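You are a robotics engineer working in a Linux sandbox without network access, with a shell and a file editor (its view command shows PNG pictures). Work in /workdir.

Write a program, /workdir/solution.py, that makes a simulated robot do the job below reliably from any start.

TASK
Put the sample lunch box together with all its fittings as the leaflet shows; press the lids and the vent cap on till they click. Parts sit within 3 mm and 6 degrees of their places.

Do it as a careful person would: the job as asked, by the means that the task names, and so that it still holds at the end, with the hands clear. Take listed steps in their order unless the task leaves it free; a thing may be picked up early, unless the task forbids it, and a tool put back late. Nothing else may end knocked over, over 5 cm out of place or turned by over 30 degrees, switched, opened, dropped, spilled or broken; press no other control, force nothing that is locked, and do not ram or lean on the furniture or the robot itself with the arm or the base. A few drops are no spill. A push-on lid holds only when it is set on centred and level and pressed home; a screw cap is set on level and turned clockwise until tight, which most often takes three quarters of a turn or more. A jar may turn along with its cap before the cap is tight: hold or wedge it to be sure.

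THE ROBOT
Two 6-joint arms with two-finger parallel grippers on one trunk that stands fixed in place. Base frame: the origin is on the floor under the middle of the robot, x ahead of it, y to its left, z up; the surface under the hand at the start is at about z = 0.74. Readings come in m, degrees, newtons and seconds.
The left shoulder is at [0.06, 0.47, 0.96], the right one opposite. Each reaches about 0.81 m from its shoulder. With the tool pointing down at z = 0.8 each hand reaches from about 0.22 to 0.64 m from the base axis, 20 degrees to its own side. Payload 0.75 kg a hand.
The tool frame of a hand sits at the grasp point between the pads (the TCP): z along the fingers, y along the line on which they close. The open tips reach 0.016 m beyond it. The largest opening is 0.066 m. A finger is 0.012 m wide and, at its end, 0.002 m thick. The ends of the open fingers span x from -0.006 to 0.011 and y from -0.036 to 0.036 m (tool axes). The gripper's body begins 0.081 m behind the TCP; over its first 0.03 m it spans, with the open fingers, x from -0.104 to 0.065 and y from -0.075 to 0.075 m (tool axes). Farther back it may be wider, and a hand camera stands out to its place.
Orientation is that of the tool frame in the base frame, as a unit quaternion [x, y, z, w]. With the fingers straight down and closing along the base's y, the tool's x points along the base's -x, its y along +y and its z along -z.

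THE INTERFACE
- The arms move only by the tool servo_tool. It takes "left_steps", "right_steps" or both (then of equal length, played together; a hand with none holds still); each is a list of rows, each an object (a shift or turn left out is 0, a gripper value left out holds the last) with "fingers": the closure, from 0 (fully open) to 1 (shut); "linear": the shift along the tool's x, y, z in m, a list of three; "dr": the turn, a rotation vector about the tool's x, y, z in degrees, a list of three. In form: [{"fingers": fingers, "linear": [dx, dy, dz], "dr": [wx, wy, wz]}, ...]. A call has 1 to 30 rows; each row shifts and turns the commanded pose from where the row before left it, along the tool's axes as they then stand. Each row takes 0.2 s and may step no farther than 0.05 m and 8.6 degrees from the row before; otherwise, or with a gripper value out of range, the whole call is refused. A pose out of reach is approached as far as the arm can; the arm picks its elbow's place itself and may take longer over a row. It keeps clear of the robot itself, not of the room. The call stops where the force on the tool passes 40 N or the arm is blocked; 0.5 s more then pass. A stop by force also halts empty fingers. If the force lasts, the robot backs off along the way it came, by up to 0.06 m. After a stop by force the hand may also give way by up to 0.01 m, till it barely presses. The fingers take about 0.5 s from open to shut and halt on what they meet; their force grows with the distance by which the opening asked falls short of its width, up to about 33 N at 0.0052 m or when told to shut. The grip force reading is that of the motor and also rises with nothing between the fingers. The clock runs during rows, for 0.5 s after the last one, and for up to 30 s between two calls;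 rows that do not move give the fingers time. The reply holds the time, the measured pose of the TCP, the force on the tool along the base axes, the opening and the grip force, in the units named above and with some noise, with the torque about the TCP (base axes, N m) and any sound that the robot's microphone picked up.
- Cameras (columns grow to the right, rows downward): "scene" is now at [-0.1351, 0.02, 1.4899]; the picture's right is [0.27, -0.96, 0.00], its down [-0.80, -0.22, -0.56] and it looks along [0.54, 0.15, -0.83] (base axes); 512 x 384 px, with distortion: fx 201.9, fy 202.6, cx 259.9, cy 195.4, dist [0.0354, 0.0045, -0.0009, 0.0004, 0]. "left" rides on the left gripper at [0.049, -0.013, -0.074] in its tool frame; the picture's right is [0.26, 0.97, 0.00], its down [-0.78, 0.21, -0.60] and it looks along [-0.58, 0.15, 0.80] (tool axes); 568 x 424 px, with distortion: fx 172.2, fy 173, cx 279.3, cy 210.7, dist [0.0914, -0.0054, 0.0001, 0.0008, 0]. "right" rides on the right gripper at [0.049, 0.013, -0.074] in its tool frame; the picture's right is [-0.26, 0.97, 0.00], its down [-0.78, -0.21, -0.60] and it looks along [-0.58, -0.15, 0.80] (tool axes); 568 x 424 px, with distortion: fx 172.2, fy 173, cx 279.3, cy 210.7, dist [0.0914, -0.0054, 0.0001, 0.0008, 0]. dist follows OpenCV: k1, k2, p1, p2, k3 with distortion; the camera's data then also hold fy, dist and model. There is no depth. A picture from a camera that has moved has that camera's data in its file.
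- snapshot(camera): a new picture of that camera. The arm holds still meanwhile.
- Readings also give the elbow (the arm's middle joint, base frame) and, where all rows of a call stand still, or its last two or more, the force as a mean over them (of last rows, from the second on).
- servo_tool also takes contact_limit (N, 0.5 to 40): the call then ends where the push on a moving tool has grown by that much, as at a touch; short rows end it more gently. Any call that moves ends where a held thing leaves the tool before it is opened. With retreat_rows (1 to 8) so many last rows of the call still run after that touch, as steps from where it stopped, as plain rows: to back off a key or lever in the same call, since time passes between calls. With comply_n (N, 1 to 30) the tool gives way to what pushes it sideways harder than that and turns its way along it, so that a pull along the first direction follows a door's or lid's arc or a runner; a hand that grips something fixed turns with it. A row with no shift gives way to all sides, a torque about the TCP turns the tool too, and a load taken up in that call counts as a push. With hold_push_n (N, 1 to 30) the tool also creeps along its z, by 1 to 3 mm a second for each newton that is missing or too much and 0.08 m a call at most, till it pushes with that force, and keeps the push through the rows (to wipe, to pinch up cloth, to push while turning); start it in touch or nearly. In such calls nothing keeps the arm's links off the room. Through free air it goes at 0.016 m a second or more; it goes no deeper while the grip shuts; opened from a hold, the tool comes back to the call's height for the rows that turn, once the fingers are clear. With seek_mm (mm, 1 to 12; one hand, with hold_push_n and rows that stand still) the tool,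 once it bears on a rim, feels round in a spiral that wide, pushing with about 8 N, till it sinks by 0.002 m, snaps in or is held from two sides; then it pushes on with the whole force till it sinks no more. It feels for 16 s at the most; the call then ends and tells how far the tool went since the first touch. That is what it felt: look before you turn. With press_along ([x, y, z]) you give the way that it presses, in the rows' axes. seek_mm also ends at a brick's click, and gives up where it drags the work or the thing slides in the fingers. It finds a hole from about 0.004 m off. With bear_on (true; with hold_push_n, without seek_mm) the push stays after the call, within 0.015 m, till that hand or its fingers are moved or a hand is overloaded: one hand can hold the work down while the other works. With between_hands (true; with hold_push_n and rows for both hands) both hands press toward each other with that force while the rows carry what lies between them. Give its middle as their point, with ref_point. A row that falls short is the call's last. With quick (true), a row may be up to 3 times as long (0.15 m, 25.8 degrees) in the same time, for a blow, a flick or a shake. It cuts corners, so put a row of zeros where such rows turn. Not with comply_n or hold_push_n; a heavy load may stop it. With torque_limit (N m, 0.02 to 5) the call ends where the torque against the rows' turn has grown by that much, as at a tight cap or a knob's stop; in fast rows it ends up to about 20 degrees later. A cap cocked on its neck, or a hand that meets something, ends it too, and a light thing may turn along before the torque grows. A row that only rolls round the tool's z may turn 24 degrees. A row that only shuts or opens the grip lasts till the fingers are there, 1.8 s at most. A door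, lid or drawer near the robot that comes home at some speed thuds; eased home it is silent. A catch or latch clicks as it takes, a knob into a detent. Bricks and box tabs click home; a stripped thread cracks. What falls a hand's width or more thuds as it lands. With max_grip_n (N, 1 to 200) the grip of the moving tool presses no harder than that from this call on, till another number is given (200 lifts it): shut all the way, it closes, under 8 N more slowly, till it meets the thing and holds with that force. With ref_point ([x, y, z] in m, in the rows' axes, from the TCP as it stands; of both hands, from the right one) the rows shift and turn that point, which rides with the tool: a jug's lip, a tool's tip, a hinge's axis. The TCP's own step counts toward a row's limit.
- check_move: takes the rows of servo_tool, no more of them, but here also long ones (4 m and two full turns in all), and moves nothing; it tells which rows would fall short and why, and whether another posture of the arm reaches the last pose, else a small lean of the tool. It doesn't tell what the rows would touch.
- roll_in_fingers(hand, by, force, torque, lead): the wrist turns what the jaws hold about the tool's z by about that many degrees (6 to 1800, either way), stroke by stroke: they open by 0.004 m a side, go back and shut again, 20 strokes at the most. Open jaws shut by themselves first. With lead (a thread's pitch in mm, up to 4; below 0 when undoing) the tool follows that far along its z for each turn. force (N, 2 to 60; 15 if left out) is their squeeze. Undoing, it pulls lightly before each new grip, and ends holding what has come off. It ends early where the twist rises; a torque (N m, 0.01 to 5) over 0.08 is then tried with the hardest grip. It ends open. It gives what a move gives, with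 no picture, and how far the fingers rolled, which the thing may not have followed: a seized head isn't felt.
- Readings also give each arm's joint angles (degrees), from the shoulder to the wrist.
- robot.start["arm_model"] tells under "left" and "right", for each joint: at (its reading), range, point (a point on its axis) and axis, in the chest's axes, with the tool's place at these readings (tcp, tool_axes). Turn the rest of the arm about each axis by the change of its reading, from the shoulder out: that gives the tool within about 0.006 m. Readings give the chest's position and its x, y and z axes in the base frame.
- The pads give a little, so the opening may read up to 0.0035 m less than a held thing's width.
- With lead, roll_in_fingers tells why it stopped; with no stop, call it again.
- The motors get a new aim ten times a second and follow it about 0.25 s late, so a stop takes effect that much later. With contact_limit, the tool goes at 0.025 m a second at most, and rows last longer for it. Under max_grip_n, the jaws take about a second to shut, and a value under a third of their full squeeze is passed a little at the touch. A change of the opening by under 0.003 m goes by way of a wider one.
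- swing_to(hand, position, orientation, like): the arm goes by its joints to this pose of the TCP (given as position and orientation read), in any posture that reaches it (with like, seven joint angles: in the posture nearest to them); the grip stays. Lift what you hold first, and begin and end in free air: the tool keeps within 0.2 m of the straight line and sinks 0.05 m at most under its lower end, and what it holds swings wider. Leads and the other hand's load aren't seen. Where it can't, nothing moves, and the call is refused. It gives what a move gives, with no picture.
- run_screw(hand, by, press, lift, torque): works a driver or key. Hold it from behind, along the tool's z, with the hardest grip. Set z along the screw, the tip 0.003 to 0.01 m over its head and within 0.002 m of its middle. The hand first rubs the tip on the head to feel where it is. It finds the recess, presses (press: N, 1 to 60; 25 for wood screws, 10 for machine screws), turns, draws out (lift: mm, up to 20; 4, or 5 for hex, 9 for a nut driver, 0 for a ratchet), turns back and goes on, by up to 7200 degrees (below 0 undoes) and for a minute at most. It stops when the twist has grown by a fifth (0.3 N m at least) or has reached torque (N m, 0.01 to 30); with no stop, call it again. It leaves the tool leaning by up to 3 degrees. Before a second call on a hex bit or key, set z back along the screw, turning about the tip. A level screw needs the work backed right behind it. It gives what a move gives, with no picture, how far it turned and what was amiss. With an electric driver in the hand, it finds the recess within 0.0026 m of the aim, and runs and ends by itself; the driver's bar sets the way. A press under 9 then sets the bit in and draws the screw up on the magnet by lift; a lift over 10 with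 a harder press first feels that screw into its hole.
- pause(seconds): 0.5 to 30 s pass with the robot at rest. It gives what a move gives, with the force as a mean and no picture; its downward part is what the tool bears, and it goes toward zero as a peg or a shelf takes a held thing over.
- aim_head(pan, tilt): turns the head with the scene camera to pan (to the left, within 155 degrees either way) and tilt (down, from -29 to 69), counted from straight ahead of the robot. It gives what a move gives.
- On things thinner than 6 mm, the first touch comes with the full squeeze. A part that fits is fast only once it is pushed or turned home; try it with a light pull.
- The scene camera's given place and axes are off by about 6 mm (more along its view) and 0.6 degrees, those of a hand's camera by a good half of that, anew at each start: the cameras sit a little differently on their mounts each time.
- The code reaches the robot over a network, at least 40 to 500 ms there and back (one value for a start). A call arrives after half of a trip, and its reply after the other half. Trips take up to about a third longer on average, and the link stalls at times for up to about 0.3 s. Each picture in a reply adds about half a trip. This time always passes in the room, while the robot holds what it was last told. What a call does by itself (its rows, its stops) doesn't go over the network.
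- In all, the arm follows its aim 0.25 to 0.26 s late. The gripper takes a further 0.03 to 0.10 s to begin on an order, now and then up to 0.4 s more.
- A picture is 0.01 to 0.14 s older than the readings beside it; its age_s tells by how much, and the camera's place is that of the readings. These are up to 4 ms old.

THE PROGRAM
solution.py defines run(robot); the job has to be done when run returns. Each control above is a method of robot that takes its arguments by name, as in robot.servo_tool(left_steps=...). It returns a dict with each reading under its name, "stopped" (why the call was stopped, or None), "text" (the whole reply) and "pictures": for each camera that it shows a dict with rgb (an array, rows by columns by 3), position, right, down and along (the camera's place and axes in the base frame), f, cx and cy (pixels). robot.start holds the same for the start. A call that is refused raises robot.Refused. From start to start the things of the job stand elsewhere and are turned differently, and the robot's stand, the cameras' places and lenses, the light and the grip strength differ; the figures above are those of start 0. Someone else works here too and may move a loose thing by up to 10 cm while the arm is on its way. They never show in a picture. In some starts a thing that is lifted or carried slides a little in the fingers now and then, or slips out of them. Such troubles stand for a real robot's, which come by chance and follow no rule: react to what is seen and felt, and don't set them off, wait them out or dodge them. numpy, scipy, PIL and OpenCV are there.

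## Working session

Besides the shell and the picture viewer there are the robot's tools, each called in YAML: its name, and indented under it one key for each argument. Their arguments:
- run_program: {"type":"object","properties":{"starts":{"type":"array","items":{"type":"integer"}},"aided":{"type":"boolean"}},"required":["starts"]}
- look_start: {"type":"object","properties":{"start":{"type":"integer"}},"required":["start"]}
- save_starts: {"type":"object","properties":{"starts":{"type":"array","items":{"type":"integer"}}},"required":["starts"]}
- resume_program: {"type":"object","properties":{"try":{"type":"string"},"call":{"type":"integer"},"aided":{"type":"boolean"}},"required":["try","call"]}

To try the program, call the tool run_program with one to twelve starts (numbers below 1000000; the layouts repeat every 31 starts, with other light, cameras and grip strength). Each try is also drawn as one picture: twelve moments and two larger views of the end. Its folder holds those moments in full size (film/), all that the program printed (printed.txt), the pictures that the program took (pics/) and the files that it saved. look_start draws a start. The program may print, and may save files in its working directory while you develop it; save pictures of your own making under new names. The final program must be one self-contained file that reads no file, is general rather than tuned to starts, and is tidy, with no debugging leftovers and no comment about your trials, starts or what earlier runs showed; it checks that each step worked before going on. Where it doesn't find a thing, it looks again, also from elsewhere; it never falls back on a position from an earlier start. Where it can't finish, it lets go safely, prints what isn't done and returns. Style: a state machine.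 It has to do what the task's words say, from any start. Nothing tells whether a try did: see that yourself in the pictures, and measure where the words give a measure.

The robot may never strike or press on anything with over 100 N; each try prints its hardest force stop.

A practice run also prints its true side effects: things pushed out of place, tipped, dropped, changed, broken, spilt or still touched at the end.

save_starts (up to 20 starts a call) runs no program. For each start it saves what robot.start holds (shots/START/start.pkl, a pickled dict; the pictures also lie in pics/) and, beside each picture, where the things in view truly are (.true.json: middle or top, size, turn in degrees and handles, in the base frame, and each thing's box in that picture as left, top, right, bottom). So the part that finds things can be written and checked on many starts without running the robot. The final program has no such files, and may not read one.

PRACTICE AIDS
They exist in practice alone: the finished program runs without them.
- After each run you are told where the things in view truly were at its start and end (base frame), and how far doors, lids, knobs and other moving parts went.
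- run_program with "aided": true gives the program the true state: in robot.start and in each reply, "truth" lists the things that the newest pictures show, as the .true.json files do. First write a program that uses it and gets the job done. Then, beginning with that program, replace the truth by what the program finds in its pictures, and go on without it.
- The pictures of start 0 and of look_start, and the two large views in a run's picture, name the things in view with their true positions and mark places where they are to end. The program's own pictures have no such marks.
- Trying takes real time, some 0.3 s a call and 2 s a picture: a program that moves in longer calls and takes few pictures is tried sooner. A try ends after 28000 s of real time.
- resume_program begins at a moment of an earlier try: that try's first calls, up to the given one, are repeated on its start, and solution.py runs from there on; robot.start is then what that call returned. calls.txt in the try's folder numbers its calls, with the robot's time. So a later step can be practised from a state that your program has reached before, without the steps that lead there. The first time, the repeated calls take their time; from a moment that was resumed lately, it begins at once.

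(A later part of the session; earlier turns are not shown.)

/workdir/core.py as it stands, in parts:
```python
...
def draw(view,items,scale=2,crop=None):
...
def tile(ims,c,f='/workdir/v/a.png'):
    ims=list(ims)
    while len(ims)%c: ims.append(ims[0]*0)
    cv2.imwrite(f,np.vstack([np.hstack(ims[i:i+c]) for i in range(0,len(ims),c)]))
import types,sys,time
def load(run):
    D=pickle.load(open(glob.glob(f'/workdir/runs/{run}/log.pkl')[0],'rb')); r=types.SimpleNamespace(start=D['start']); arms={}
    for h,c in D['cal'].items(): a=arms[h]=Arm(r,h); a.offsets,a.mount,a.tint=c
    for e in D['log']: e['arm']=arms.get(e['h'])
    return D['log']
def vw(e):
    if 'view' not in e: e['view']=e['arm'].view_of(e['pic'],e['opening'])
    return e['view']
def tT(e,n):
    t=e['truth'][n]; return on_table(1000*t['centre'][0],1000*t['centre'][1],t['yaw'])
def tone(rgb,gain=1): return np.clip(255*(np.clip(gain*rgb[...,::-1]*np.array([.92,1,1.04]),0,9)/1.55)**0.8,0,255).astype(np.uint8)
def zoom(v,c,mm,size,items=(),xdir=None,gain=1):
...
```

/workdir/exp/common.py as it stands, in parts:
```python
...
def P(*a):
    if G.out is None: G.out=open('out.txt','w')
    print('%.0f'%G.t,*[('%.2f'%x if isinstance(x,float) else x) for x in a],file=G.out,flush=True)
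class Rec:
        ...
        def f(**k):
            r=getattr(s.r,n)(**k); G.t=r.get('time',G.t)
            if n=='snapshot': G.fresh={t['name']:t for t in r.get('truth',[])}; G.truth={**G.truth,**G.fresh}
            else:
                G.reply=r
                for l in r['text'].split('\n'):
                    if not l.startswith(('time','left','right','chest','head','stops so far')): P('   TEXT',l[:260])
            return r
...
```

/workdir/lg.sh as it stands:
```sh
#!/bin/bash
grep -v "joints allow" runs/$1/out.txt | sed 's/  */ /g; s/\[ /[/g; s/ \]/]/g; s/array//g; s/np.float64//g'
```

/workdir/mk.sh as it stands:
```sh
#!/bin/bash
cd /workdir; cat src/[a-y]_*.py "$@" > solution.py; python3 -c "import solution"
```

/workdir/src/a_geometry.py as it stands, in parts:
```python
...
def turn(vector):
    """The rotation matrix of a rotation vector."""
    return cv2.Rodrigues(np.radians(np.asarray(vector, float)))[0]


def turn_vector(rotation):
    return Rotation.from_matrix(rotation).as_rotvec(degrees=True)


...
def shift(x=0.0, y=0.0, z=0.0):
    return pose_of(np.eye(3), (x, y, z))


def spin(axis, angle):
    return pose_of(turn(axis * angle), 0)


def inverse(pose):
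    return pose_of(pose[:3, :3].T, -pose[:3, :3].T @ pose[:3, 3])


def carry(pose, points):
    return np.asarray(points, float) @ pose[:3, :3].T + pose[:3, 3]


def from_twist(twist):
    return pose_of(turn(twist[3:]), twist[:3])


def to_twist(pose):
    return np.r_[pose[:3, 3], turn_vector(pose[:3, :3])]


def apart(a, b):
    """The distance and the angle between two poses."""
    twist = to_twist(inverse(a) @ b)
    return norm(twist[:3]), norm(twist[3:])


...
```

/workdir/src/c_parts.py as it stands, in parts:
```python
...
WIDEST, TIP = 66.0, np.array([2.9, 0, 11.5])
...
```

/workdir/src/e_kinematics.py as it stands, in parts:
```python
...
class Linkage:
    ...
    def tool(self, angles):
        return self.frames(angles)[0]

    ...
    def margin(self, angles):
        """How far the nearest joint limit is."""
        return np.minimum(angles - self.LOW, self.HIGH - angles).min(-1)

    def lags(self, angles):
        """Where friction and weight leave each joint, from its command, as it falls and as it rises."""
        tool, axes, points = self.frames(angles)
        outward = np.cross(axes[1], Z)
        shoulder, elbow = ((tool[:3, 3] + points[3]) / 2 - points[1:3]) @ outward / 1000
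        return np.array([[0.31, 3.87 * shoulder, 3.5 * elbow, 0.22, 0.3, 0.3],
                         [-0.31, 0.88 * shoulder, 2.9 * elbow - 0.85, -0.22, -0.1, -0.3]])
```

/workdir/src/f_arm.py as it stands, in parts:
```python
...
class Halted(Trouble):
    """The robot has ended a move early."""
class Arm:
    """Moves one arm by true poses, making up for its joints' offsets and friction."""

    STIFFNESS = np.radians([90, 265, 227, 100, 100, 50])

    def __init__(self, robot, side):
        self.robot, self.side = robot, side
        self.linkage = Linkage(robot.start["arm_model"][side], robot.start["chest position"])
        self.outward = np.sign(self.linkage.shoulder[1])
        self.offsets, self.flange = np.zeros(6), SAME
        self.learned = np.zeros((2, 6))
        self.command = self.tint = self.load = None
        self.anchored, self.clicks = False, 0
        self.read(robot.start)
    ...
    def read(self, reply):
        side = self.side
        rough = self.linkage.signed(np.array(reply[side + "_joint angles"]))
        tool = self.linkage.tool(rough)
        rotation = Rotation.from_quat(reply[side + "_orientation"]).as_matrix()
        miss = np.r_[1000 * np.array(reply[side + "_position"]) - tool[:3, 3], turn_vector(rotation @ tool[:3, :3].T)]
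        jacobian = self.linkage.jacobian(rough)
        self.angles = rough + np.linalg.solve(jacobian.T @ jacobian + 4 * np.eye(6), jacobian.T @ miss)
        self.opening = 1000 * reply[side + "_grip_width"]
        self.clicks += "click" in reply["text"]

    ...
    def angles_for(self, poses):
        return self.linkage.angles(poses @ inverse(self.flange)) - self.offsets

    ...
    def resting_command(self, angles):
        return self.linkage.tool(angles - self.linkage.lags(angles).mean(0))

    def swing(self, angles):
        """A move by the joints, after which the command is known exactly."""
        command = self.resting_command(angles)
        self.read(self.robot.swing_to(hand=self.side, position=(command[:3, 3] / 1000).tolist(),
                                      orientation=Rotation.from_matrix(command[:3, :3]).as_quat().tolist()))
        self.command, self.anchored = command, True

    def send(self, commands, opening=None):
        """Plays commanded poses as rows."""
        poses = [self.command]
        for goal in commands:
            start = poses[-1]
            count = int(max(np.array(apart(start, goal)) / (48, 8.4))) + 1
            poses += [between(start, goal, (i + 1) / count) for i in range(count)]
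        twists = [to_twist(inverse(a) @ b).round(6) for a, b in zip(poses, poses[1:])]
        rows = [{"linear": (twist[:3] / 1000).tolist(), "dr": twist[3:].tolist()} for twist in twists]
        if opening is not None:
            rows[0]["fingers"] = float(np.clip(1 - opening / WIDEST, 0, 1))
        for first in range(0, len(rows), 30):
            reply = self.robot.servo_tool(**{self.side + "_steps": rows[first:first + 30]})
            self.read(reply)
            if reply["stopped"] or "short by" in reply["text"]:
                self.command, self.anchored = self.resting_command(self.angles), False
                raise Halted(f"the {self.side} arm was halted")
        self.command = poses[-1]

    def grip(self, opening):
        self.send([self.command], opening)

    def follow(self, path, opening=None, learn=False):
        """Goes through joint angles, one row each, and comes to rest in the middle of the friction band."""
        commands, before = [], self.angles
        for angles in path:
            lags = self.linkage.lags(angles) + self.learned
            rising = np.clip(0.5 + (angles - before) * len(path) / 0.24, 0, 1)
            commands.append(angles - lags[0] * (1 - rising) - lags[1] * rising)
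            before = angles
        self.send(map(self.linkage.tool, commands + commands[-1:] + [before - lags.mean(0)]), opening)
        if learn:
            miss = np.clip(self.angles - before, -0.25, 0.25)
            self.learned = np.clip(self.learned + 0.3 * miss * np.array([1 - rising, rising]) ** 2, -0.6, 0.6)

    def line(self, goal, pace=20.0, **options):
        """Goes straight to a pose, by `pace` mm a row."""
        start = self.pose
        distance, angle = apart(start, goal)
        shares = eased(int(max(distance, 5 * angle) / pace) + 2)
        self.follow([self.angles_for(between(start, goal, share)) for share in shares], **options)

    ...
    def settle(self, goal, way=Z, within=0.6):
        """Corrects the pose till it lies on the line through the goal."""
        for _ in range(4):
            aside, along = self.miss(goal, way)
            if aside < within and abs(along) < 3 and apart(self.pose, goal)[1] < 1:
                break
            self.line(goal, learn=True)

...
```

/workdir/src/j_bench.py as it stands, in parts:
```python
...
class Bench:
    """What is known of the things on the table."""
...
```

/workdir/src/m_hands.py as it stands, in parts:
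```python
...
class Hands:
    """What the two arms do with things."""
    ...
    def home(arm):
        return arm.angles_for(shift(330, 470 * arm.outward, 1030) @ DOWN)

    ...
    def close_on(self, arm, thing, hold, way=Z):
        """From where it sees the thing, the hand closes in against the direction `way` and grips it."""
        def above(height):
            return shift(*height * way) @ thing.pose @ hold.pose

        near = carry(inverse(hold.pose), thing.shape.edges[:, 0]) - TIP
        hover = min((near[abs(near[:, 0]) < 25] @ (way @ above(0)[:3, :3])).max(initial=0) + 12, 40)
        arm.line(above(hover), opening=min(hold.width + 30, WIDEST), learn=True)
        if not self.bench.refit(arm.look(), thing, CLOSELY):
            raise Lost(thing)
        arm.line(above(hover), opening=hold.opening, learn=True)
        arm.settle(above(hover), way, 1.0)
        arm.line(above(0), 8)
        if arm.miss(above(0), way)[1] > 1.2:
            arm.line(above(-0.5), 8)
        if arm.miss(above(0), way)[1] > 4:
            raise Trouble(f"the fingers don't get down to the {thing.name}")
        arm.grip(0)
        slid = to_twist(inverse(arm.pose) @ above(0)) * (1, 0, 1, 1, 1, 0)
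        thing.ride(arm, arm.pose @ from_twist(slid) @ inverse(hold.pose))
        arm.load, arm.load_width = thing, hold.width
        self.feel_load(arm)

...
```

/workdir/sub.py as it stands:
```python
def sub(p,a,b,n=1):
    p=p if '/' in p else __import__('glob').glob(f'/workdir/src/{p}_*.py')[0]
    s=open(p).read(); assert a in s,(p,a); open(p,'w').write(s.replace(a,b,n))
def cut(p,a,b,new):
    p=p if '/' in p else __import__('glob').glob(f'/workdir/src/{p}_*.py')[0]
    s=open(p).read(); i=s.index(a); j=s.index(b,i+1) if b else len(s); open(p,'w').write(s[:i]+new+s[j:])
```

View /workdir/v/a.png

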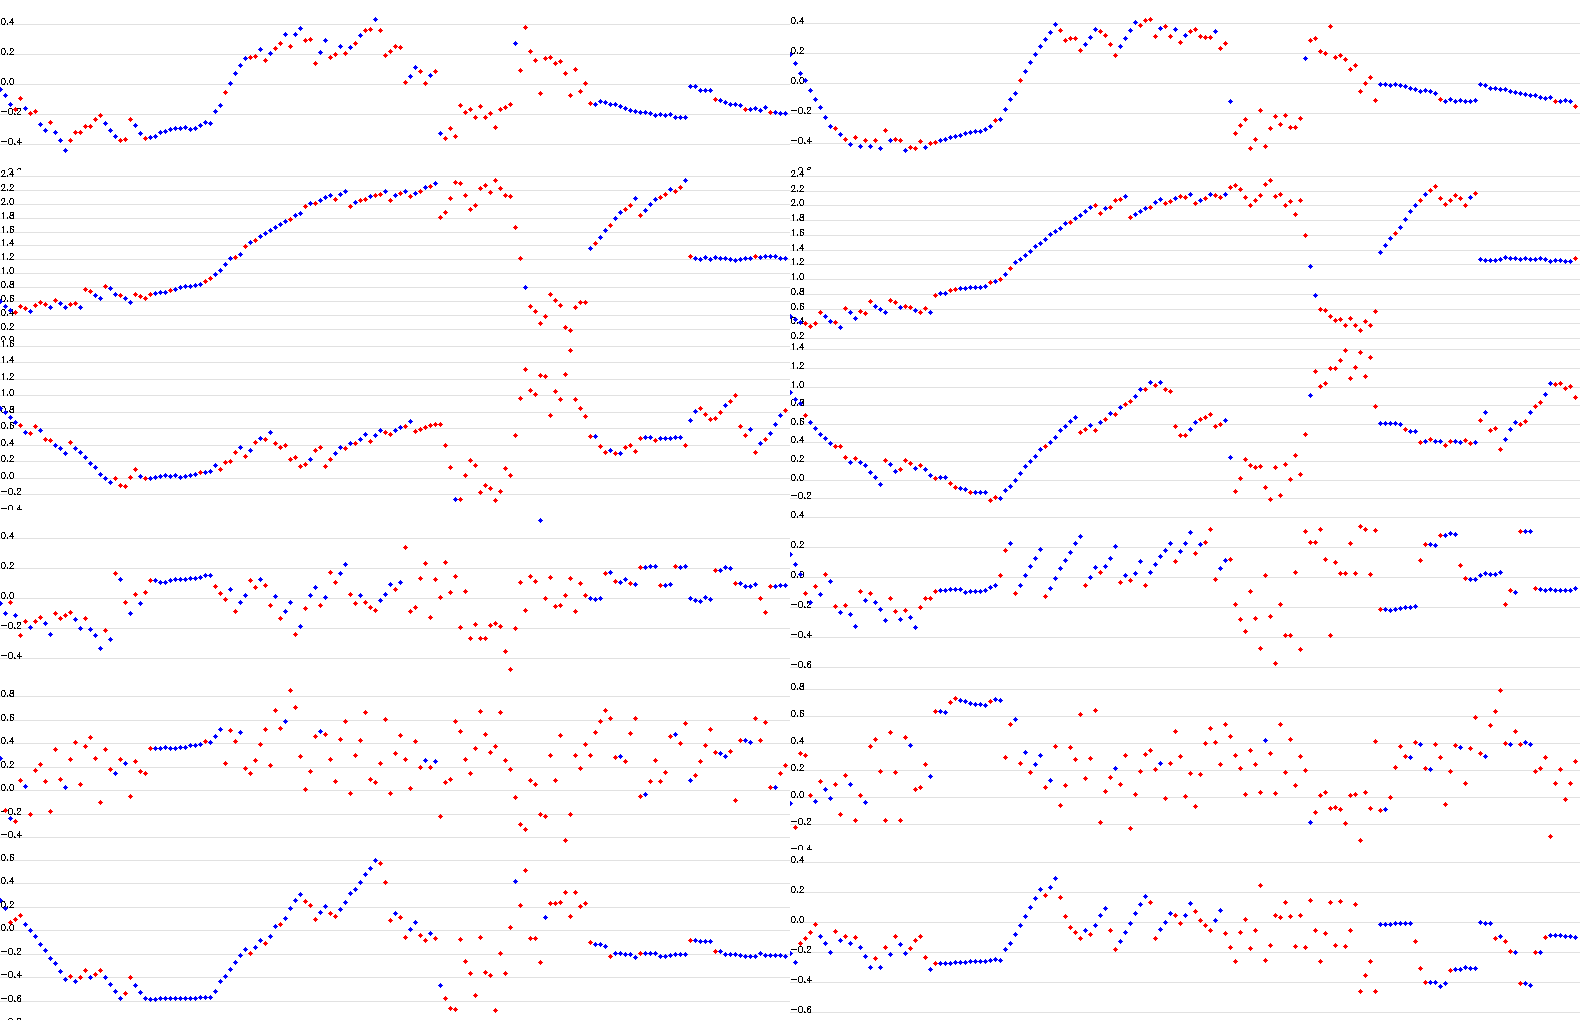

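```bash
cd /workdir && ./lg.sh 013_start3 | sed -n '/PART orange pot /,/RESULT purple pot /p' | cut -c1-110; ./lg.sh 013_start26 | sed -n '/PART orange pot /,/RESULT orange pot /p' | cut -c1-110 | sed -n '1p;8,22p'; python3 - <<'E'
from sub import *
cut('/workdir/core.py','def load(run)','def vw','''def load(run):
    D=pickle.load(open(glob.glob(f'/workdir/runs/{run}/log.pkl')[0],'rb')); r=types.SimpleNamespace(start=D['start']); arms={}
    for h,c in D['cal'].items():
        a=arms[h]=Arm(r,h); a.offsets,a.mount,a.tint=c[:3]
        if len(c)>3: a.flange=c[3]
    for e in D['log']:
        e['arm']=arms.get(e['h'])
        if e['pic']['rgb'].ndim<3: e['pic']['rgb']=cv2.imdecode(e['pic']['rgb'],1)
    return D['log']
''')
E
cat > show.py <<'E'
# show.py run idx[,idx..] [mm] : fits of the pictures; mm>0 zooms on the first fit
from core import *
ims=[]
args=sys.argv[1:]; mm=float(args.pop()) if len(args)%2 else 0
for run,ii in zip(args[::2],args[1::2]):
  L=load(run)
  for i in map(int,ii.split(',')):
    e=L[i]; v=vw(e); B=Bench(); S={t.name:t.shape for t in B.things}
    items=[(S[f['name']],f['pose'],[(S[n],p) for n,p in f['poses'].items() if n!=f['name']]) for f in e['fits']]
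    im=zoom(v,carry(items[0][1],items[0][0].middle),mm,(420,360),items) if mm and items else draw(v,items,1.25)
    cv2.putText(im,'%s #%d '%(run,i)+' '.join('%s %.2f'%(f['name'][:9],f['support']) for f in e['fits']),(3,12),0,.4,(0,255,0)); ims.append(im)
tile(ims,min(len(ims),4 if mm else 2))
E
python3 show.py 013_start3 31,32
```

```text
167 PART orange pot left 5.97 46 46 tilt 25.00
176 fit#28 orange pot ok 0.55 54 d [1.3 1.8 -0.2 -0. -0. -0.4] err [1.3 1.8 0.6] tilt 0
178 line dz -54 miss [-1.7 -0.8 -0.5] w 66.0
178 fit#29 orange pot ok 0.80 73 d [0. -0.8 0.5 0. 0. 0.] err [1.4 0.9 1.1] tilt 0
180 line dz 1 miss [-1.9 -0.1 -1.3] w 46.0
181 line dz 1 miss [-0.1 -0.9 -0.8] w 46.0
183 line dz -15 miss [-0.5 0.7 -1.2] w 46.0
184 grip 0.00 -> 34.30 31.50
186 line dz 70 miss [0.4 0.4 -1.8] w 34.3
189 fit#30 orange pot ok 0.70 54 d [-0.2 0.4 -2.8 -0.5 -0.2 0.] err [0.7 1.6 -1.1] tilt 0
189 fit#30 box ok 0.79 422 d [-0. -0.2 -0.2 0. 0. -0.] err [0.8 1.8 0.4] tilt 0
192 line dz -54 miss [0.8 1.1 1.1] w 34.3
192 fit#31 orange pot ok 0.59 55 d [-0.1 -0.1 -0.8 -0.2 -0.1 0.] err [0.6 1.4 -1.9] tilt 1
192 fit#31 box ok 0.56 386 d [-6.1 -2.5 -0.6 -0. 0.1 -2.4] err [0.8 1.3 -0.] tilt 0
194 line dz -2 miss [3.4 0.4 2.6] w 34.3
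195 line dz -3 miss [3. 1.1 1.7] w 34.3
197 line dz -2 miss [1.7 1.6 1.1] w 34.3
198 line dz -1 miss [0.8 0.2 0.3] w 34.3
200 line dz -13 miss [3.5 -0.9 6.5] w 34.3
201 line dz 8 miss [-1.7 -1.7 -0.6] w 34.3
201 fit#32 orange pot ok 0.61 54 d [-0.1 0. -0.2 0. -0. 0.] err [0.5 2.2 -2.5] tilt 1
201 fit#32 box FAIL 0.21 339 d [-0.3 -1.7 0.1 -0. -0.1 -3.3] err [13.4 0.6 0.7] tilt 0
204 line dz -0 miss [0.5 0.7 -0.1] w 34.3
205 line dz 0 miss [-0.1 -1.2 0.3] w 34.3
206 line dz -0 miss [-0.8 -1.1 0.1] w 34.3
208 line dz -0 miss [0.6 1. -0.3] w 34.3
210 line dz -13 miss [1.9 -1.5 5.1] w 34.3
211 grip 46.00 -> 46.20 0.10
213 line dz 70 miss [-0.6 0.7 -1.6] w 46.2
214 grip 66.00 -> 66.00 0.00
214 fit#33 box ok 0.80 419 d [-20.9 -3.4 -0.2 -0.2 -0. -3.7] err [0.8 0.8 0.4] tilt 0
214 fit#33 orange pot FAIL 0.20 73 d [3. -1.3 -0.1 0. 0. -0.] err [-18.3 1.7 -5.4] tilt 0
214 RESULT orange pot (([51. , -6.7, 23.]), (-48.0), 0, ([9., 37.]))
214 PART purple pot right 9.76 46 43 tilt 20.00
228 fit#34 purple pot ok 0.81 70 d [1.1 1.2 -0.3 -0.1 -0. 0.6] err [1.1 1.2 0.5] tilt 0
230 line dz -54 miss [-1.9 -0.8 -1.] w 66.0
230 fit#35 purple pot ok 0.80 86 d [0.2 0.7 0.2 0. 0. -0.] err [1.3 1.9 0.7] tilt 0
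232 line dz 1 miss [-2.1 -0.4 -1.4] w 46.0
234 line dz 1 miss [1. -1. 0.4] w 46.0
235 line dz -0 miss [-0.9 0. 0.2] w 46.0
237 line dz -16 miss [-0.7 0.6 -1.4] w 46.0
238 grip 0.00 -> 34.30 31.20
241 line dz 70 miss [0.4 -0.1 -1.5] w 34.3
255 fit#36 purple pot ok 0.90 58 d [-0.1 -0.2 0.5 -1.3 0.8 -0.1] err [1.2 1.1 0.9] tilt 4
255 fit#36 box ok 0.79 247 d [0. -0.2 0. 0. 0. 0.1] err [0.8 0.5 0.6] tilt 0
258 TEXT right hand out of reach, approached as far as the arm can: row 6 (row 6: joint 6 at its end (1 is at 
258 TROUBLE the right arm was halted
259 grip 43.00 -> 43.20 0.10
261 line dz 70 miss [1.4 -2.6 -9.1] w 43.2
263 grip 66.00 -> 66.00 0.00
263 fit#37 box ok 0.73 382 d [0.4 -0.4 0.2 -0.2 0.2 -0.1] err [1.2 1.1 0.8] tilt 0
263 fit#37 purple pot FAIL 0.21 72 d [1.5 0.6 -0. -0. 0. 0.] err [-1.2 3.8 17.1] tilt 0
263 RESULT purple pot (([51.2, 29.5, 18.]), (-99.0), 0, ([4., 32.]))
263 PART orange pot lid right 15.18 51 46 tilt 10.00
276 fit#38 orange pot lid ok 0.93 78 d [1.3 2. 0.5 0. 0. 0.1] err [1.3 2. 0.5] tilt 0
278 line dz -53 miss [0.8 -0.3 -1.] w 66.0
278 fit#39 orange pot lid ok 0.91 87 d [0.4 -0.2 -0.1 -0. 0. 0.] err [1.8 1.8 0.3] tilt 0
280 line dz 1 miss [0. 0.6 -0.3] w 51.0
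282 line dz -15 miss [-0.5 -1.2 -1.2] w 51.0
283 grip 0.00 -> 40.00 30.80
286 line dz 70 miss [0.3 -0.7 -0.9] w 40.0
292 fit#40 orange pot lid ok 0.52 70 d [0.3 0.2 -0.7 0.1 -0.9 -0.] err [1.8 1.4 -0.] tilt 0
292 fit#40 box ok 0.62 398 d [-0.3 0.5 -0. 0.1 0.2 -0.1] err [0.7 1.5 0.6] tilt 0
295 line dz -55 miss [0.2 0.1 -0.1] w 40.0
295 fit#41 orange pot lid ok 0.46 62 d [0.3 0. -0.6 0. -0.3 -0.] err [2.3 2.2 -0.6] tilt 1
295 fit#41 box ok 0.53 359 d [0.4 0.2 -0.1 0. 0.1 0.] err [1.1 1.7 0.5] tilt 0
297 line dz -16 miss [3.8 5.3 14.8] w 40.0
300 push 12 [-0.2 0.3 0.1] 0 (([45. , -26.4, 42.]), (80.0), 1, ([36., 49.]))
303 push 18 [-1.2 -0.1 -1.1] 0 (([45.1, -27.4, 42.]), (80.0), 6, ([33., 50.]))
306 push 24 [-6.3 -0.1 -3.4] 0 (([45.8, -34.4, 39.]), (78.0), 18, ([25., 53.]))
310 push 30 [0.2 0. 0.1] 0 (([45.8, -34.4, 39.]), (78.0), 20, ([24., 54.]))
313 push 35 [-0.2 0.4 -0.7] 0 (([45.8, -34.4, 38.]), (77.0), 22, ([23., 54.]))
314 grip 46.00 -> 46.00 0.10
317 line dz 70 miss [0.8 1.8 0.1] w 46.0
318 grip 66.00 -> 66.00 0.00
318 fit#47 box ok 0.63 455 d [-0.9 2.8 -0.1 0. 0.1 0.2] err [1.2 0.5 0.5] tilt 0
318 fit#47 orange pot lid FAIL 0.15 65 d [-2.1 -0.1 -0.1 0. -0. 0.] err [10.1 2.6 7.8] tilt 143
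318 RESULT orange pot lid (([54.4, -39.5, 21.]), (-44.0), 143, ([0., 42.]))
318 PART purple pot lid right 16.47 51 46 tilt 20.00
321 fit#48 purple pot lid ok 0.88 87 d [0.6 1. -0.2 0. 0. -0.5] err [0.6 1. -0.3] tilt 0
324 line dz -52 miss [2. 0.4 3.4] w 66.0
324 fit#49 purple pot lid ok 0.86 92 d [-0.2 -0.3 -0.1 0. -0. 0.1] err [0.4 0.7 -0.4] tilt 0
326 line dz -3 miss [1.7 -1.4 -1.4] w 51.0
327 line dz 1 miss [-0. 1.3 -1.5] w 51.0
328 line dz 2 miss [0.4 0. -2.] w 51.0
330 line dz -13 miss [-1.9 0.3 -2.1] w 51.0
331 grip 0.00 -> 40.00 30.90
334 line dz 70 miss [0.7 1. -1.1] w 40.0
336 fit#50 purple pot lid ok 0.71 70 d [0. 1.4 0.9 0.7 0. -0.] err [1.8 0.9 0.5] tilt 1
336 fit#50 box ok 0.73 383 d [0. 0.4 0.1 -0.1 0. -0.] err [1.1 0.9 0.7] tilt 0
339 line dz -54 miss [0.5 -1. -3.5] w 40.0
339 fit#51 purple pot lid ok 0.65 70 d [0. 0.2 -0.2 -0.1 -0.1 -0.] err [1.1 1. 0.7] tilt 1
339 fit#51 box ok 0.54 345 d [-0.2 0.1 -0.1 -0. 0.1 0.] err [0.9 1. 0.5] tilt 0
341 line dz 3 miss [-0.6 -1.1 -1.7] w 40.0
342 line dz 2 miss [1.1 1.3 2.2] w 40.0
344 line dz -2 miss [0.1 0.4 -0.2] w 40.0
346 line dz -15 miss [-1. -1.4 -1.1] w 40.0
348 push 12 [0.2 -0.4 -2.6] 0 (([55.6, 26. , 40.]), (122.0), 1, ([34., 46.]))
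352 push 18 [0.1 -0.1 -1.8] 0 (([56.1, 24. , 39.]), (121.0), 6, ([30., 47.]))
355 push 24 [0.4 -0.2 -0.2] 0 (([56.1, 24. , 39.]), (121.0), 7, ([29., 48.]))
358 push 30 [-0.4 0.4 -1.9] 0 (([56.1, 24. , 37.]), (122.0), 3, ([30., 45.]))
361 push 35 [0.9 0.6 -0.1] 0 (([56.1, 24. , 37.]), (123.0), 4, ([30., 45.]))
363 grip 46.00 -> 46.00 0.00
365 line dz 70 miss [-0.5 -0.5 0.7] w 46.0
366 grip 66.00 -> 66.00 0.10
366 fit#57 box ok 0.66 463 d [8. -1.3 0.1 0. 0. 3.6] err [0.9 1.7 0.7] tilt 0
366 fit#57 purple pot lid FAIL 0.03 87 d [0.7 -0.3 0. 0. -0. 0.] err [11.1 17.9 21.3] tilt 90
366 RESULT purple pot lid (([70.8, 6.5, 25.]), (47.0), 90, ([0., 49.]))
147 PART orange pot right 7.24 46 43 tilt 10.00
170 line dz 70 miss [0.3 0.2 0.4] w 34.8
179 fit#27 orange pot ok 0.75 73 d [-0. 0.7 0.3 1.9 0. 0.] err [-0.6 -1.4 0.5] tilt 1
179 fit#27 box ok 0.85 277 d [-0.8 2.3 0.3 -0.1 -0. -0.3] err [-0.5 -2.4 0.9] tilt 0
182 line dz -60 miss [1. 1.6 1.7] w 34.8
182 fit#28 orange pot ok 0.62 70 d [-0. 0.5 -0.4 1.6 -0. 0.] err [-1.2 -1.1 -0.1] tilt 2
182 fit#28 box ok 0.75 315 d [0.3 0.5 -0.1 -0.1 0. -0.] err [-0.2 -2. 0.5] tilt 0
185 line dz -2 miss [1. 1.1 4.1] w 34.8
187 line dz -4 miss [0.9 1.1 2.] w 34.8
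189 line dz -2 miss [0.8 0.5 -0.8] w 34.8
191 line dz 1 miss [0.7 0. 1.2] w 34.8
193 line dz -14 miss [2.2 1.6 8.4] w 34.8
195 line dz 6 miss [-0.2 0.5 -3.8] w 34.8
195 fit#29 orange pot ok 0.68 69 d [0. 0.2 -0.1 1. -0. -0.] err [-0.8 -0.3 0.4] tilt 3
195 fit#29 box ok 0.74 311 d [-2.7 -0.1 -0.1 -0.1 0.1 -0.6] err [0.1 -2.2 0.5] tilt 0
197 line dz 3 miss [0.7 2. 2.4] w 34.8
```

View /workdir/v/a.png

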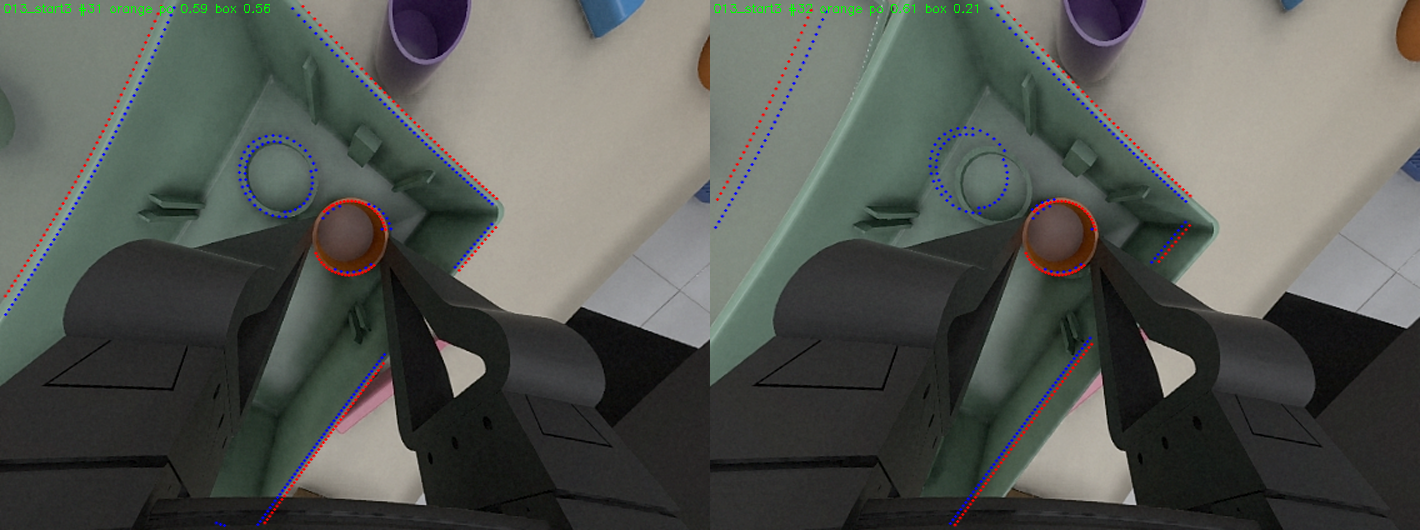

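```bash
cd /workdir && cat > t3.py <<'E'
from core import *
np.set_printoptions(precision=2)
for s in (23,3):
    st=pickle.load(open(f'shots/{s}/start.pkl','rb')); a=Arm(types.SimpleNamespace(start=st),'right'); K=a.linkage
    D=pickle.load(open(f'runs/014_start{s}/d.pkl','rb')); E=[]
    for tag,c,q,t in D:
        if tag[:3]=='big':
            r=(np.array((1,-1,1,1,-1,1))*(1 if tag=='big' else -1)>0).astype(int); lag=K.lags(q)[r,range(6)]
            A,C=K.tool(q-lag),K.tool(c); R=turn(Z*q[0]); E.append(np.r_[(A-C)[:3,3]@R,turn_vector(A[:3,:3]@C[:3,:3].T)@R])
    E=np.array(E)[np.r_[4:15,19:30]]
    for k in range(6): print('rtzRTZ'[k],' '.join('%5.1f'%x if k<3 else '%5.2f'%x for x in E[:,k]))
E
python3 t3.py
```

```text
r   0.8   0.4  -0.0  -0.4  -0.1   0.2   0.9   1.3  -0.1   0.0   0.6   0.1  -0.0   0.0   0.3  -0.3  -1.1   0.6  -1.4  -0.5   0.2  -0.1
t   1.7   2.0   1.3   1.0   1.5   0.7   1.3   0.4   1.6   1.1   1.0  -1.8  -2.8  -2.0  -1.5  -2.5  -2.3  -2.9  -4.1  -3.0  -3.9  -3.7
z  -0.3  -0.2   0.7   0.3  -0.5  -1.1   0.2  -0.6  -0.7  -0.9  -0.3   0.8   1.3   0.5  -0.4  -1.0  -0.3   2.1   0.3   0.3   0.3   0.7
R  0.11  0.27 -0.07 -0.05  0.05 -0.06  0.01 -0.10  0.09 -0.16 -0.10 -0.25  0.07 -0.28 -0.10 -0.29 -0.27 -0.19 -0.15 -0.29 -0.14 -0.22
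T  0.08 -0.03 -0.16  0.03  0.28  0.20 -0.09 -0.01  0.30  0.05 -0.08 -0.01 -0.20 -0.12  0.25  0.24  0.46 -0.45  0.04  0.26  0.12  0.23
Z -0.05  0.04  0.20  0.31 -0.04  0.15  0.18  0.36  0.06  0.23 -0.08  0.21  0.08  0.08 -0.05 -0.05 -0.05 -0.22 -0.20 -0.18 -0.26 -0.22
r  -0.4  -0.0   0.6   0.3   1.2   0.7   0.4   0.0   0.0  -0.0   0.2   0.0  -0.3  -0.3  -0.6  -0.8  -0.1  -0.7  -0.3  -0.4  -0.9  -0.3
t  -0.8  -0.7   0.6  -0.4   0.0  -0.1   0.5   0.5  -0.3   0.8   0.1  -1.4  -1.0  -1.7  -1.7  -2.1  -2.1  -2.4  -3.2  -2.7  -3.3  -4.0
z   0.1  -0.3  -0.8  -1.3  -1.0  -0.6   0.4   0.1   0.2   0.8  -0.1  -0.6  -0.8  -0.3  -0.9  -0.6   0.1   0.3   0.2   0.3  -0.3   0.6
R  0.18  0.04 -0.03  0.25  0.02 -0.20  0.18  0.02 -0.02  0.31 -0.10 -0.25 -0.65 -0.29 -0.25 -0.36 -0.12 -0.25 -0.15 -0.13 -0.38 -0.16
T  0.06 -0.00 -0.13  0.19  0.02 -0.15  0.09 -0.06  0.07 -0.19  0.01  0.13  0.11  0.06  0.15  0.07  0.07  0.10 -0.12  0.09  0.13  0.29
Z -0.27 -0.28 -0.33 -0.20 -0.11 -0.16 -0.27 -0.26 -0.25 -0.18 -0.18  0.26  0.35  0.31  0.07  0.32  0.11  0.02  0.33  0.28  0.30  0.26
```

```bash
cd /workdir && cat > exp/t5.py <<'E'
def run(robot):
    robot=Rec(robot); a=Arm(robot,'right'); l=Arm(robot,'left'); l.swing(Hands.home(l))
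    T0=shift(440,-60,950)@spin(Z,45)@spin(Y,165); q0=a.angles_for(T0)
    def series(tag,n,f):
        a.swing(a.angles_for(T0@shift(z=-25)@spin(Z,-2))); a.read(robot.servo_tool(right_steps=[dict(linear=[0,0,.025],dr=[0,0,2])])); E=[]
        for i in range(n):
            p=a.pose; t=G.t; a.read(f(i)); E.append(np.r_[to_twist(inverse(p)@a.pose),G.t-t])
        E=np.array(E); P(tag,'mean',np.array2string(E.mean(0),precision=2),'sd',np.array2string(E[1:].std(0),precision=2))
    def rows(n,lin=0,dr=0,**k): return lambda i:robot.servo_tool(right_steps=[dict(linear=[0,0,lin/1000],dr=[0,0,dr])]*n,**k)
    series('30x.04',6,rows(30,.04)); series('30x.14',6,rows(30,.14)); series('30x.26',6,rows(30,.26))
    series('r.004',6,rows(30,0,.004)); series('r.04',5,rows(30,0,.04)); series('r.144',5,rows(30,0,.144))
    series('2mm',20,rows(1,2)); series('1e-4',10,rows(1,1e-4)); series('.1',10,rows(1,.1)); series('.3',10,rows(1,.3))
    series('contact',20,rows(1,2,contact_limit=40)); series('comply',15,rows(1,2,comply_n=30)); series('quick',15,rows(1,2,quick=True)); series('push',8,rows(1,0,hold_push_n=1))
    def sw(i):
        c=a.resting_command(q0)@shift(z=2*i+2); return robot.swing_to(hand='right',position=(c[:3,3]/1000).tolist(),orientation=Rotation.from_matrix(c[:3,:3]).as_quat().tolist())
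    series('swing',20,sw)
E
./mk.sh exp/common.py exp/t5.py
```

```text
(no output)
```

run_program:
  starts: [3]
  aided: true

```text
start 3: the program ran to its end; ended at 362 s after 193 calls; force stops 0; side effects: none; picture: runs/015_start3/film.png
truly, at the start (base frame, m): sample lunch box middle [0.43, 0.06, 0.771], turned -90.0 degrees; grooved divider middle [0.388, 0.222, 0.744], turned 171.0 degrees; short divider middle [0.256, 0.275, 0.762], turned -89.0 degrees; orange sauce pot middle [0.349, -0.088, 0.754], turned -151.0 degrees; purple sauce pot middle [0.425, -0.086, 0.754], turned 115.0 degrees; cutlery rest middle [0.565, 0.29, 0.744], turned 95.0 degrees; thick spoon middle [0.406, -0.171, 0.746], turned -13.0 degrees; thick fork middle [0.304, 0.073, 0.746], turned -109.0 degrees; orange pot lid middle [0.268, -0.192, 0.746], turned 141.0 degrees; purple pot lid middle [0.542, -0.082, 0.746], turned -23.0 degrees; lunch box lid middle [0.57, 0.06, 0.757], turned -90.0 degrees; vent cap middle [0.572, -0.149, 0.748], turned -131.0 degrees; divider holder middle [0.278, 0.275, 0.748], turned -89.0 degrees; two numeral middle [0.335, -0.267, 0.78], turned -90.0 degrees; yuan sign middle [0.415, -0.267, 0.78], turned -90.0 degrees; seven numeral middle [0.335, -0.323, 0.78], turned -90.0 degrees
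truly, at the end (base frame, m): sample lunch box middle [0.43, 0.06, 0.771], turned -90.0 degrees; grooved divider middle [0.388, 0.222, 0.744], turned 171.0 degrees; short divider middle [0.256, 0.275, 0.762], turned -89.0 degrees; orange sauce pot middle [0.349, -0.088, 0.754], turned -151.0 degrees; purple sauce pot middle [0.425, -0.086, 0.754], turned 115.0 degrees; cutlery rest middle [0.565, 0.29, 0.744], turned 95.0 degrees; thick spoon middle [0.406, -0.171, 0.746], turned -13.0 degrees; thick fork middle [0.304, 0.073, 0.746], turned -109.0 degrees; orange pot lid middle [0.268, -0.192, 0.746], turned 141.0 degrees; purple pot lid middle [0.542, -0.082, 0.746], turned -23.0 degrees; lunch box lid middle [0.57, 0.06, 0.757], turned -90.0 degrees; vent cap middle [0.572, -0.149, 0.748], turned -131.0 degrees; yuan sign middle [0.415, -0.267, 0.78], turned -90.0 degrees; four numeral middle [0.495, -0.267, 0.78], turned -90.0 degrees; two numeral middle [0.335, -0.267, 0.78], turned -90.0 degrees; numeral holder middle [0.415, -0.295, 0.748], turned -90.0 degrees
```

```bash
cd /workdir && ./lg.sh 015_start3 | grep -v TEXT;  ./lg.sh 015_start3 | grep TEXT | cut -d' ' -f2- | sort | uniq -c | sort -rn | head -5
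```

```text
44 30x.04 mean [0.49 -0.39 1.07 0.02 0.1 0.05 6.65] sd [0.24 0.07 0.24 0.01 0.03 0.05 0.05]
86 30x.14 mean [-0. -0.26 3.4 0.01 -0.02 0.08 6.63] sd [0.49 0.22 1.12 0.05 0.16 0.09 0.04]
127 30x.26 mean [0.22 0.09 9.26 -0. 0.02 0.04 6.63] sd [0.61 0.18 0.68 0.01 0.12 0.03 0.05]
169 r.004 mean [0.49 0.14 0.9 0.01 0.11 -0.01 6.65] sd [0.17 0.08 0.25 0.02 0.03 0.02 0.05]
204 r.04 mean [0.97 -0.28 1.33 0.06 0.27 1.29 6.64] sd [0.52 0.69 0.42 0.2 0.13 0.29 0.05]
239 r.144 mean [0.47 -0.06 1.18 0. 0.08 4.19 6.64] sd [0.16 0.58 0.34 0.17 0.08 0.38 0.05]
257 2mm mean [0.02 0.03 2.02 0. -0. 0. 0.83] sd [0.45 0.16 0.75 0.02 0.13 0.03 0.05]
268 1e-4 mean [0.09 -0.01 0.3 0. 0.02 0. 0.86] sd [0.09 0.06 0.11 0.01 0.03 0.01 0.07]
278 .1 mean [0.1 0.03 0.39 -0. 0.04 0.01 0.83] sd [0.18 0.05 0.56 0.01 0.06 0.02 0.05]
288 .3 mean [0.06 -0.01 0.5 0. 0.02 0.03 0.84] sd [0.24 0.07 0.57 0.01 0.08 0.01 0.05]
307 contact mean [-0.08 -0. 1.96 -0. -0.01 0.01 0.84] sd [0.42 0.16 0.67 0.01 0.13 0.02 0.06]
321 comply mean [-0.05 0.04 1.96 -0.01 0.01 0.02 0.84] sd [0.37 0.11 0.57 0.02 0.1 0.02 0.05]
335 quick mean [0.13 0.05 2.16 0. 0.02 -0. 0.83] sd [0.59 0.11 0.94 0.01 0.18 0.02 0.05]
344 push mean [0.01 0.06 0.53 -0. -0.01 0.01 0.83] sd [0.41 0.07 0.6 0. 0.12 0.03 0.05]
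362 swing mean [0.04 0.02 2.14 -0. 0.01 0. 0.83] sd [0.32 0.14 0.45 0.02 0.1 0.02 0.05]
```

```bash
cd /workdir && python3 - <<'E'
from sub import *
cut('f','    def send','    def line','''    def send(self, commands, opening=None):
        """Plays commanded poses as rows, in the whole steps of 0.1 mm and 0.01 degrees that the robot takes."""
        rows = []
        for goal in commands:
            for left in range(int(max(np.array(apart(self.command, goal)) / (48, 8.4))) + 1, 0, -1):
                twist = to_twist(inverse(self.command) @ goal) / left
                twist = np.r_[twist[:3].round(1), twist[3:].round(2)]
                rows.append({"linear": (twist[:3] / 1000).tolist(), "dr": twist[3:].tolist()})
                self.command = self.command @ from_twist(twist)
        if opening is not None:
            rows[0]["fingers"] = float(np.clip(1 - opening / WIDEST, 0, 1))
        for first in range(0, len(rows), 30):
            reply = self.robot.servo_tool(**{self.side + "_steps": rows[first:first + 30]})
            self.read(reply)
            if reply["stopped"] or "short by" in reply["text"]:
                self.command, self.anchored = self.resting_command(self.angles), False
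                raise Halted(f"the {self.side} arm was halted")

    def grip(self, opening):
        self.send([self.command], opening)

    def relax(self):
        """Puts the command in the middle of the joints' friction, where they don't creep."""
        self.send([self.resting_command(self.angles)])

    def follow(self, path, opening=None):
        """Goes through joint angles, one row each, and learns from where the joints come to rest."""
        commands, before = [], self.angles
        for angles in path:
            lags = self.linkage.lags(angles) + self.learned
            rising = np.clip(0.5 + (angles - before) * len(path) / self.LEAST_STEPS, 0, 1)
            commands.append(angles - lags[0] * (1 - rising) - lags[1] * rising)
            before = angles
        self.send(map(self.linkage.tool, commands + commands[-1:]), opening)
        miss = np.clip(self.angles - before, -0.25, 0.25)
        self.learned = np.clip(self.learned + 0.2 * miss * np.array([rising == 0, rising == 1]), -0.6, 0.6)
        self.last = (path, rising, commands[-1])

''')
sub('f','''100, 100, 50])
''','''100, 100, 50])
    LEAST_STEPS = np.array([0.04, 0.06, 0.05, 0.12, 0.08, 0.25])
''')
sub('f',"self.line(goal, learn=True)","self.line(goal)")
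sub('f','"click" in reply["text"]','"heard" in reply and "snap" in str(reply["heard"])')
s=open('src/m_hands.py').read().replace(', learn=True',''); open('src/m_hands.py','w').write(s)
E
cat > exp/t5.py <<'E'
def run(robot):
    robot=Rec(robot); arms=[Arm(robot,'left'),Arm(robot,'right')]; rng=np.random.default_rng(1); D=[]
    for a in arms: a.swing(Hands.home(a))
    for a in arms:
      n=0
      while n<12:
        T=shift(rng.uniform(380,540),a.outward*rng.uniform(-30,120),880)@spin(Z,-45*a.outward+rng.uniform(-40,40))@spin(Y,180-rng.uniform(0,30))@spin(Z,rng.uniform(-150,150))
        if a.linkage.margin(a.angles_for(T))<5 or a.linkage.margin(a.angles_for(shift(z=70)@T))<3: continue
        n+=1; a.swing(a.angles_for(shift(z=70)@T)); T=shift(*rng.normal(size=3))@T
        for k,h in enumerate((14,10,7,4,-4,-16)):
            if k==1: T=shift(*.4*rng.normal(size=3))@T
            q=a.angles; g=shift(z=h)@T; a.line(g,14 if k==0 else 6); D.append((a.side,k,(carry(a.pose,TIP)-carry(g,TIP))@turn(Z*q[0]),q,a.angles,a.last,a.linkage.lags(a.angles)))
      a.swing(Hands.home(a))
    pickle.dump(D,open('d.pkl','wb'))
E
./mk.sh exp/common.py exp/t5.py; cat > t3.py <<'E'
from core import *
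np.set_printoptions(precision=2)
A=[pickle.load(open(f,'rb')) for f in glob.glob(f'runs/{sys.argv[1]}_*/d.pkl')]; D=sum(A,[])
for k in range(6): M=np.array([d[2] for d in D if d[1]==k]); print(k,M.mean(0),M.std(0),abs(M).max(0))
for j in range(6):
  o=''
  for r in (0,1):
    for Dd in A:
      for h in ('left','right'):
        e=np.array([d[4][j]-d[5][2][j]-d[6][r,j] for d in Dd if d[0]==h and d[5][1][j]==r and abs(d[4][j]-d[3][j])>.05]); o+=' %5.2f±%.2f(%2d)'%(e.mean(),e.std(),len(e)) if len(e) else ' -'
    o+=' |'
  print(j,o)
E
```

```text
(no output)
```

run_program:
  starts: [3,23]
  aided: true

```text
start 3: the program ran to its end; ended at 267 s after 172 calls; force stops 0; side effects: none; picture: runs/016_start3/film.png
truly, at the start (base frame, m): sample lunch box middle [0.43, 0.06, 0.771], turned -90.0 degrees; grooved divider middle [0.388, 0.222, 0.744], turned 171.0 degrees; short divider middle [0.256, 0.275, 0.762], turned -89.0 degrees; orange sauce pot middle [0.349, -0.088, 0.754], turned -151.0 degrees; purple sauce pot middle [0.425, -0.086, 0.754], turned 115.0 degrees; cutlery rest middle [0.565, 0.29, 0.744], turned 95.0 degrees; thick spoon middle [0.406, -0.171, 0.746], turned -13.0 degrees; thick fork middle [0.304, 0.073, 0.746], turned -109.0 degrees; orange pot lid middle [0.268, -0.192, 0.746], turned 141.0 degrees; purple pot lid middle [0.542, -0.082, 0.746], turned -23.0 degrees; lunch box lid middle [0.57, 0.06, 0.757], turned -90.0 degrees; vent cap middle [0.572, -0.149, 0.748], turned -131.0 degrees; divider holder middle [0.278, 0.275, 0.748], turned -89.0 degrees; two numeral middle [0.335, -0.267, 0.78], turned -90.0 degrees; yuan sign middle [0.415, -0.267, 0.78], turned -90.0 degrees; seven numeral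 middle [0.335, -0.323, 0.78], turned -90.0 degrees
truly, at the end (base frame, m): sample lunch box middle [0.43, 0.06, 0.771], turned -90.0 degrees; grooved divider middle [0.388, 0.222, 0.744], turned 171.0 degrees; short divider middle [0.256, 0.275, 0.762], turned -89.0 degrees; orange sauce pot middle [0.349, -0.088, 0.754], turned -151.0 degrees; purple sauce pot middle [0.425, -0.086, 0.754], turned 115.0 degrees; cutlery rest middle [0.565, 0.29, 0.744], turned 95.0 degrees; thick spoon middle [0.406, -0.171, 0.746], turned -13.0 degrees; thick fork middle [0.304, 0.073, 0.746], turned -109.0 degrees; orange pot lid middle [0.268, -0.192, 0.746], turned 141.0 degrees; purple pot lid middle [0.542, -0.082, 0.746], turned -23.0 degrees; lunch box lid middle [0.57, 0.06, 0.757], turned -90.0 degrees; vent cap middle [0.572, -0.149, 0.748], turned -131.0 degrees; numeral rail middle [0.3, -0.51, 0.758], turned -90.0 degrees; seven numeral middle [0.335, -0.323, 0.78], turned -90.0 degrees; yellow pane middle [0.482, 0.605, 0.811], turned -90.0 degrees; price stand base middle [0.425, -0.51, 0.751], turned -90.0 degrees

start 23: the program ran to its end; ended at 325 s after 172 calls; force stops 0; side effects: none; picture: runs/016_start23/film.png
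truly, at the start (base frame, m): sample lunch box middle [0.417, 0.014, 0.771], turned -88.0 degrees; grooved divider middle [0.388, 0.222, 0.762], turned 114.0 degrees; short divider middle [0.35, 0.205, 0.762], turned -66.0 degrees; orange sauce pot middle [0.311, -0.142, 0.754], turned 19.0 degrees; purple sauce pot middle [0.555, -0.23, 0.754], turned 73.0 degrees; cutlery rest middle [0.507, 0.218, 0.744], turned 87.0 degrees; thick spoon middle [0.267, -0.005, 0.746], turned 127.0 degrees; thick fork middle [0.481, -0.195, 0.746], turned -82.0 degrees; orange pot lid middle [0.378, -0.175, 0.746], turned -147.0 degrees; purple pot lid middle [0.59, -0.149, 0.746], turned 157.0 degrees; lunch box lid middle [0.573, -0.004, 0.757], turned -94.0 degrees; vent cap middle [0.236, -0.168, 0.748], turned -5.0 degrees; divider holder middle [0.371, 0.214, 0.748], turned -66.0 degrees; two numeral middle [0.335, -0.317, 0.78], turned -90.0 degrees; yuan sign middle [0.415, -0.317, 0.78], turned -90.0 degrees; seven numeral middle [0.335, -0.373, 0.78], turned -90.0 degrees
truly, at the end (base frame, m): sample lunch box middle [0.417, 0.014, 0.771], turned -88.0 degrees; grooved divider middle [0.388, 0.222, 0.762], turned 114.0 degrees; short divider middle [0.35, 0.205, 0.762], turned -66.0 degrees; orange sauce pot middle [0.311, -0.142, 0.754], turned 19.0 degrees; purple sauce pot middle [0.555, -0.23, 0.754], turned 73.0 degrees; cutlery rest middle [0.507, 0.218, 0.744], turned 87.0 degrees; thick spoon middle [0.267, -0.005, 0.746], turned 127.0 degrees; thick fork middle [0.481, -0.195, 0.746], turned -82.0 degrees; orange pot lid middle [0.378, -0.175, 0.746], turned -147.0 degrees; purple pot lid middle [0.59, -0.149, 0.746], turned 157.0 degrees; lunch box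 lid middle [0.573, -0.004, 0.757], turned -94.0 degrees; vent cap middle [0.236, -0.168, 0.748], turned -5.0 degrees; seven numeral middle [0.335, -0.373, 0.78], turned -90.0 degrees; yellow pane middle [0.482, 0.555, 0.811], turned -90.0 degrees; nine numeral middle [0.415, -0.373, 0.78], turned -90.0 degrees; two numeral middle [0.335, -0.317, 0.78], turned -90.0 degrees
```

```bash
cd /workdir && python3 t3.py 016
```

```text
0 [ 0.05 -0.03  0.31] [0.81 0.98 0.94] [2.01 2.03 3.02]
1 [ 0.11 -0.02 -0.03] [0.86 0.63 1.41] [2.49 1.71 5.27]
2 [ 0.07 -0.05 -0.21] [0.59 0.52 0.94] [1.25 1.08 2.25]
3 [ 0.04  0.04 -0.46] [0.96 0.6  1.28] [3.5  1.91 3.93]
4 [0.05 0.02 0.19] [0.75 0.68 1.17] [2.69 1.81 3.11]
5 [-0.17  0.02 -0.08] [0.62 0.56 0.99] [2.11 1.46 3.5 ]
0   0.01±0.07(12)  0.02±0.04(11) -0.02±0.11(18) -0.07±0.10(18) | -0.03±0.07(12) -0.01±0.06(11)  0.05±0.09(14)  0.02±0.08(20) |
1  -0.01±0.00( 1) - -0.14±0.02( 2) -0.02±0.00( 1) |  0.03±0.14(63)  0.01±0.14(65)  0.04±0.15(62)  0.06±0.18(60) |
2  -0.24±0.17( 5) -0.06±0.20( 5) -0.18±0.30( 4) -0.27±0.43( 3) |  0.08±0.25(61)  0.07±0.26(64)  0.17±0.28(64) -0.00±0.34(63) |
3   0.01±0.19(17)  0.00±0.26(34) -0.06±0.19(20) -0.05±0.22(37) |  0.03±0.24(33)  0.05±0.21(23)  0.08±0.23(29) -0.02±0.26(21) |
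4  -0.13±0.26(70) -0.10±0.26(69) -0.11±0.28(69) -0.06±0.26(70) | -0.17±0.00( 1)  0.21±0.17( 2) -  0.01±0.00( 1) |
5  -0.03±0.26(28) -0.08±0.18(18)  0.05±0.28(28)  0.14±0.32(18) |  0.03±0.20(18)  0.01±0.23(29)  0.01±0.20(16) -0.05±0.23(38) |
```

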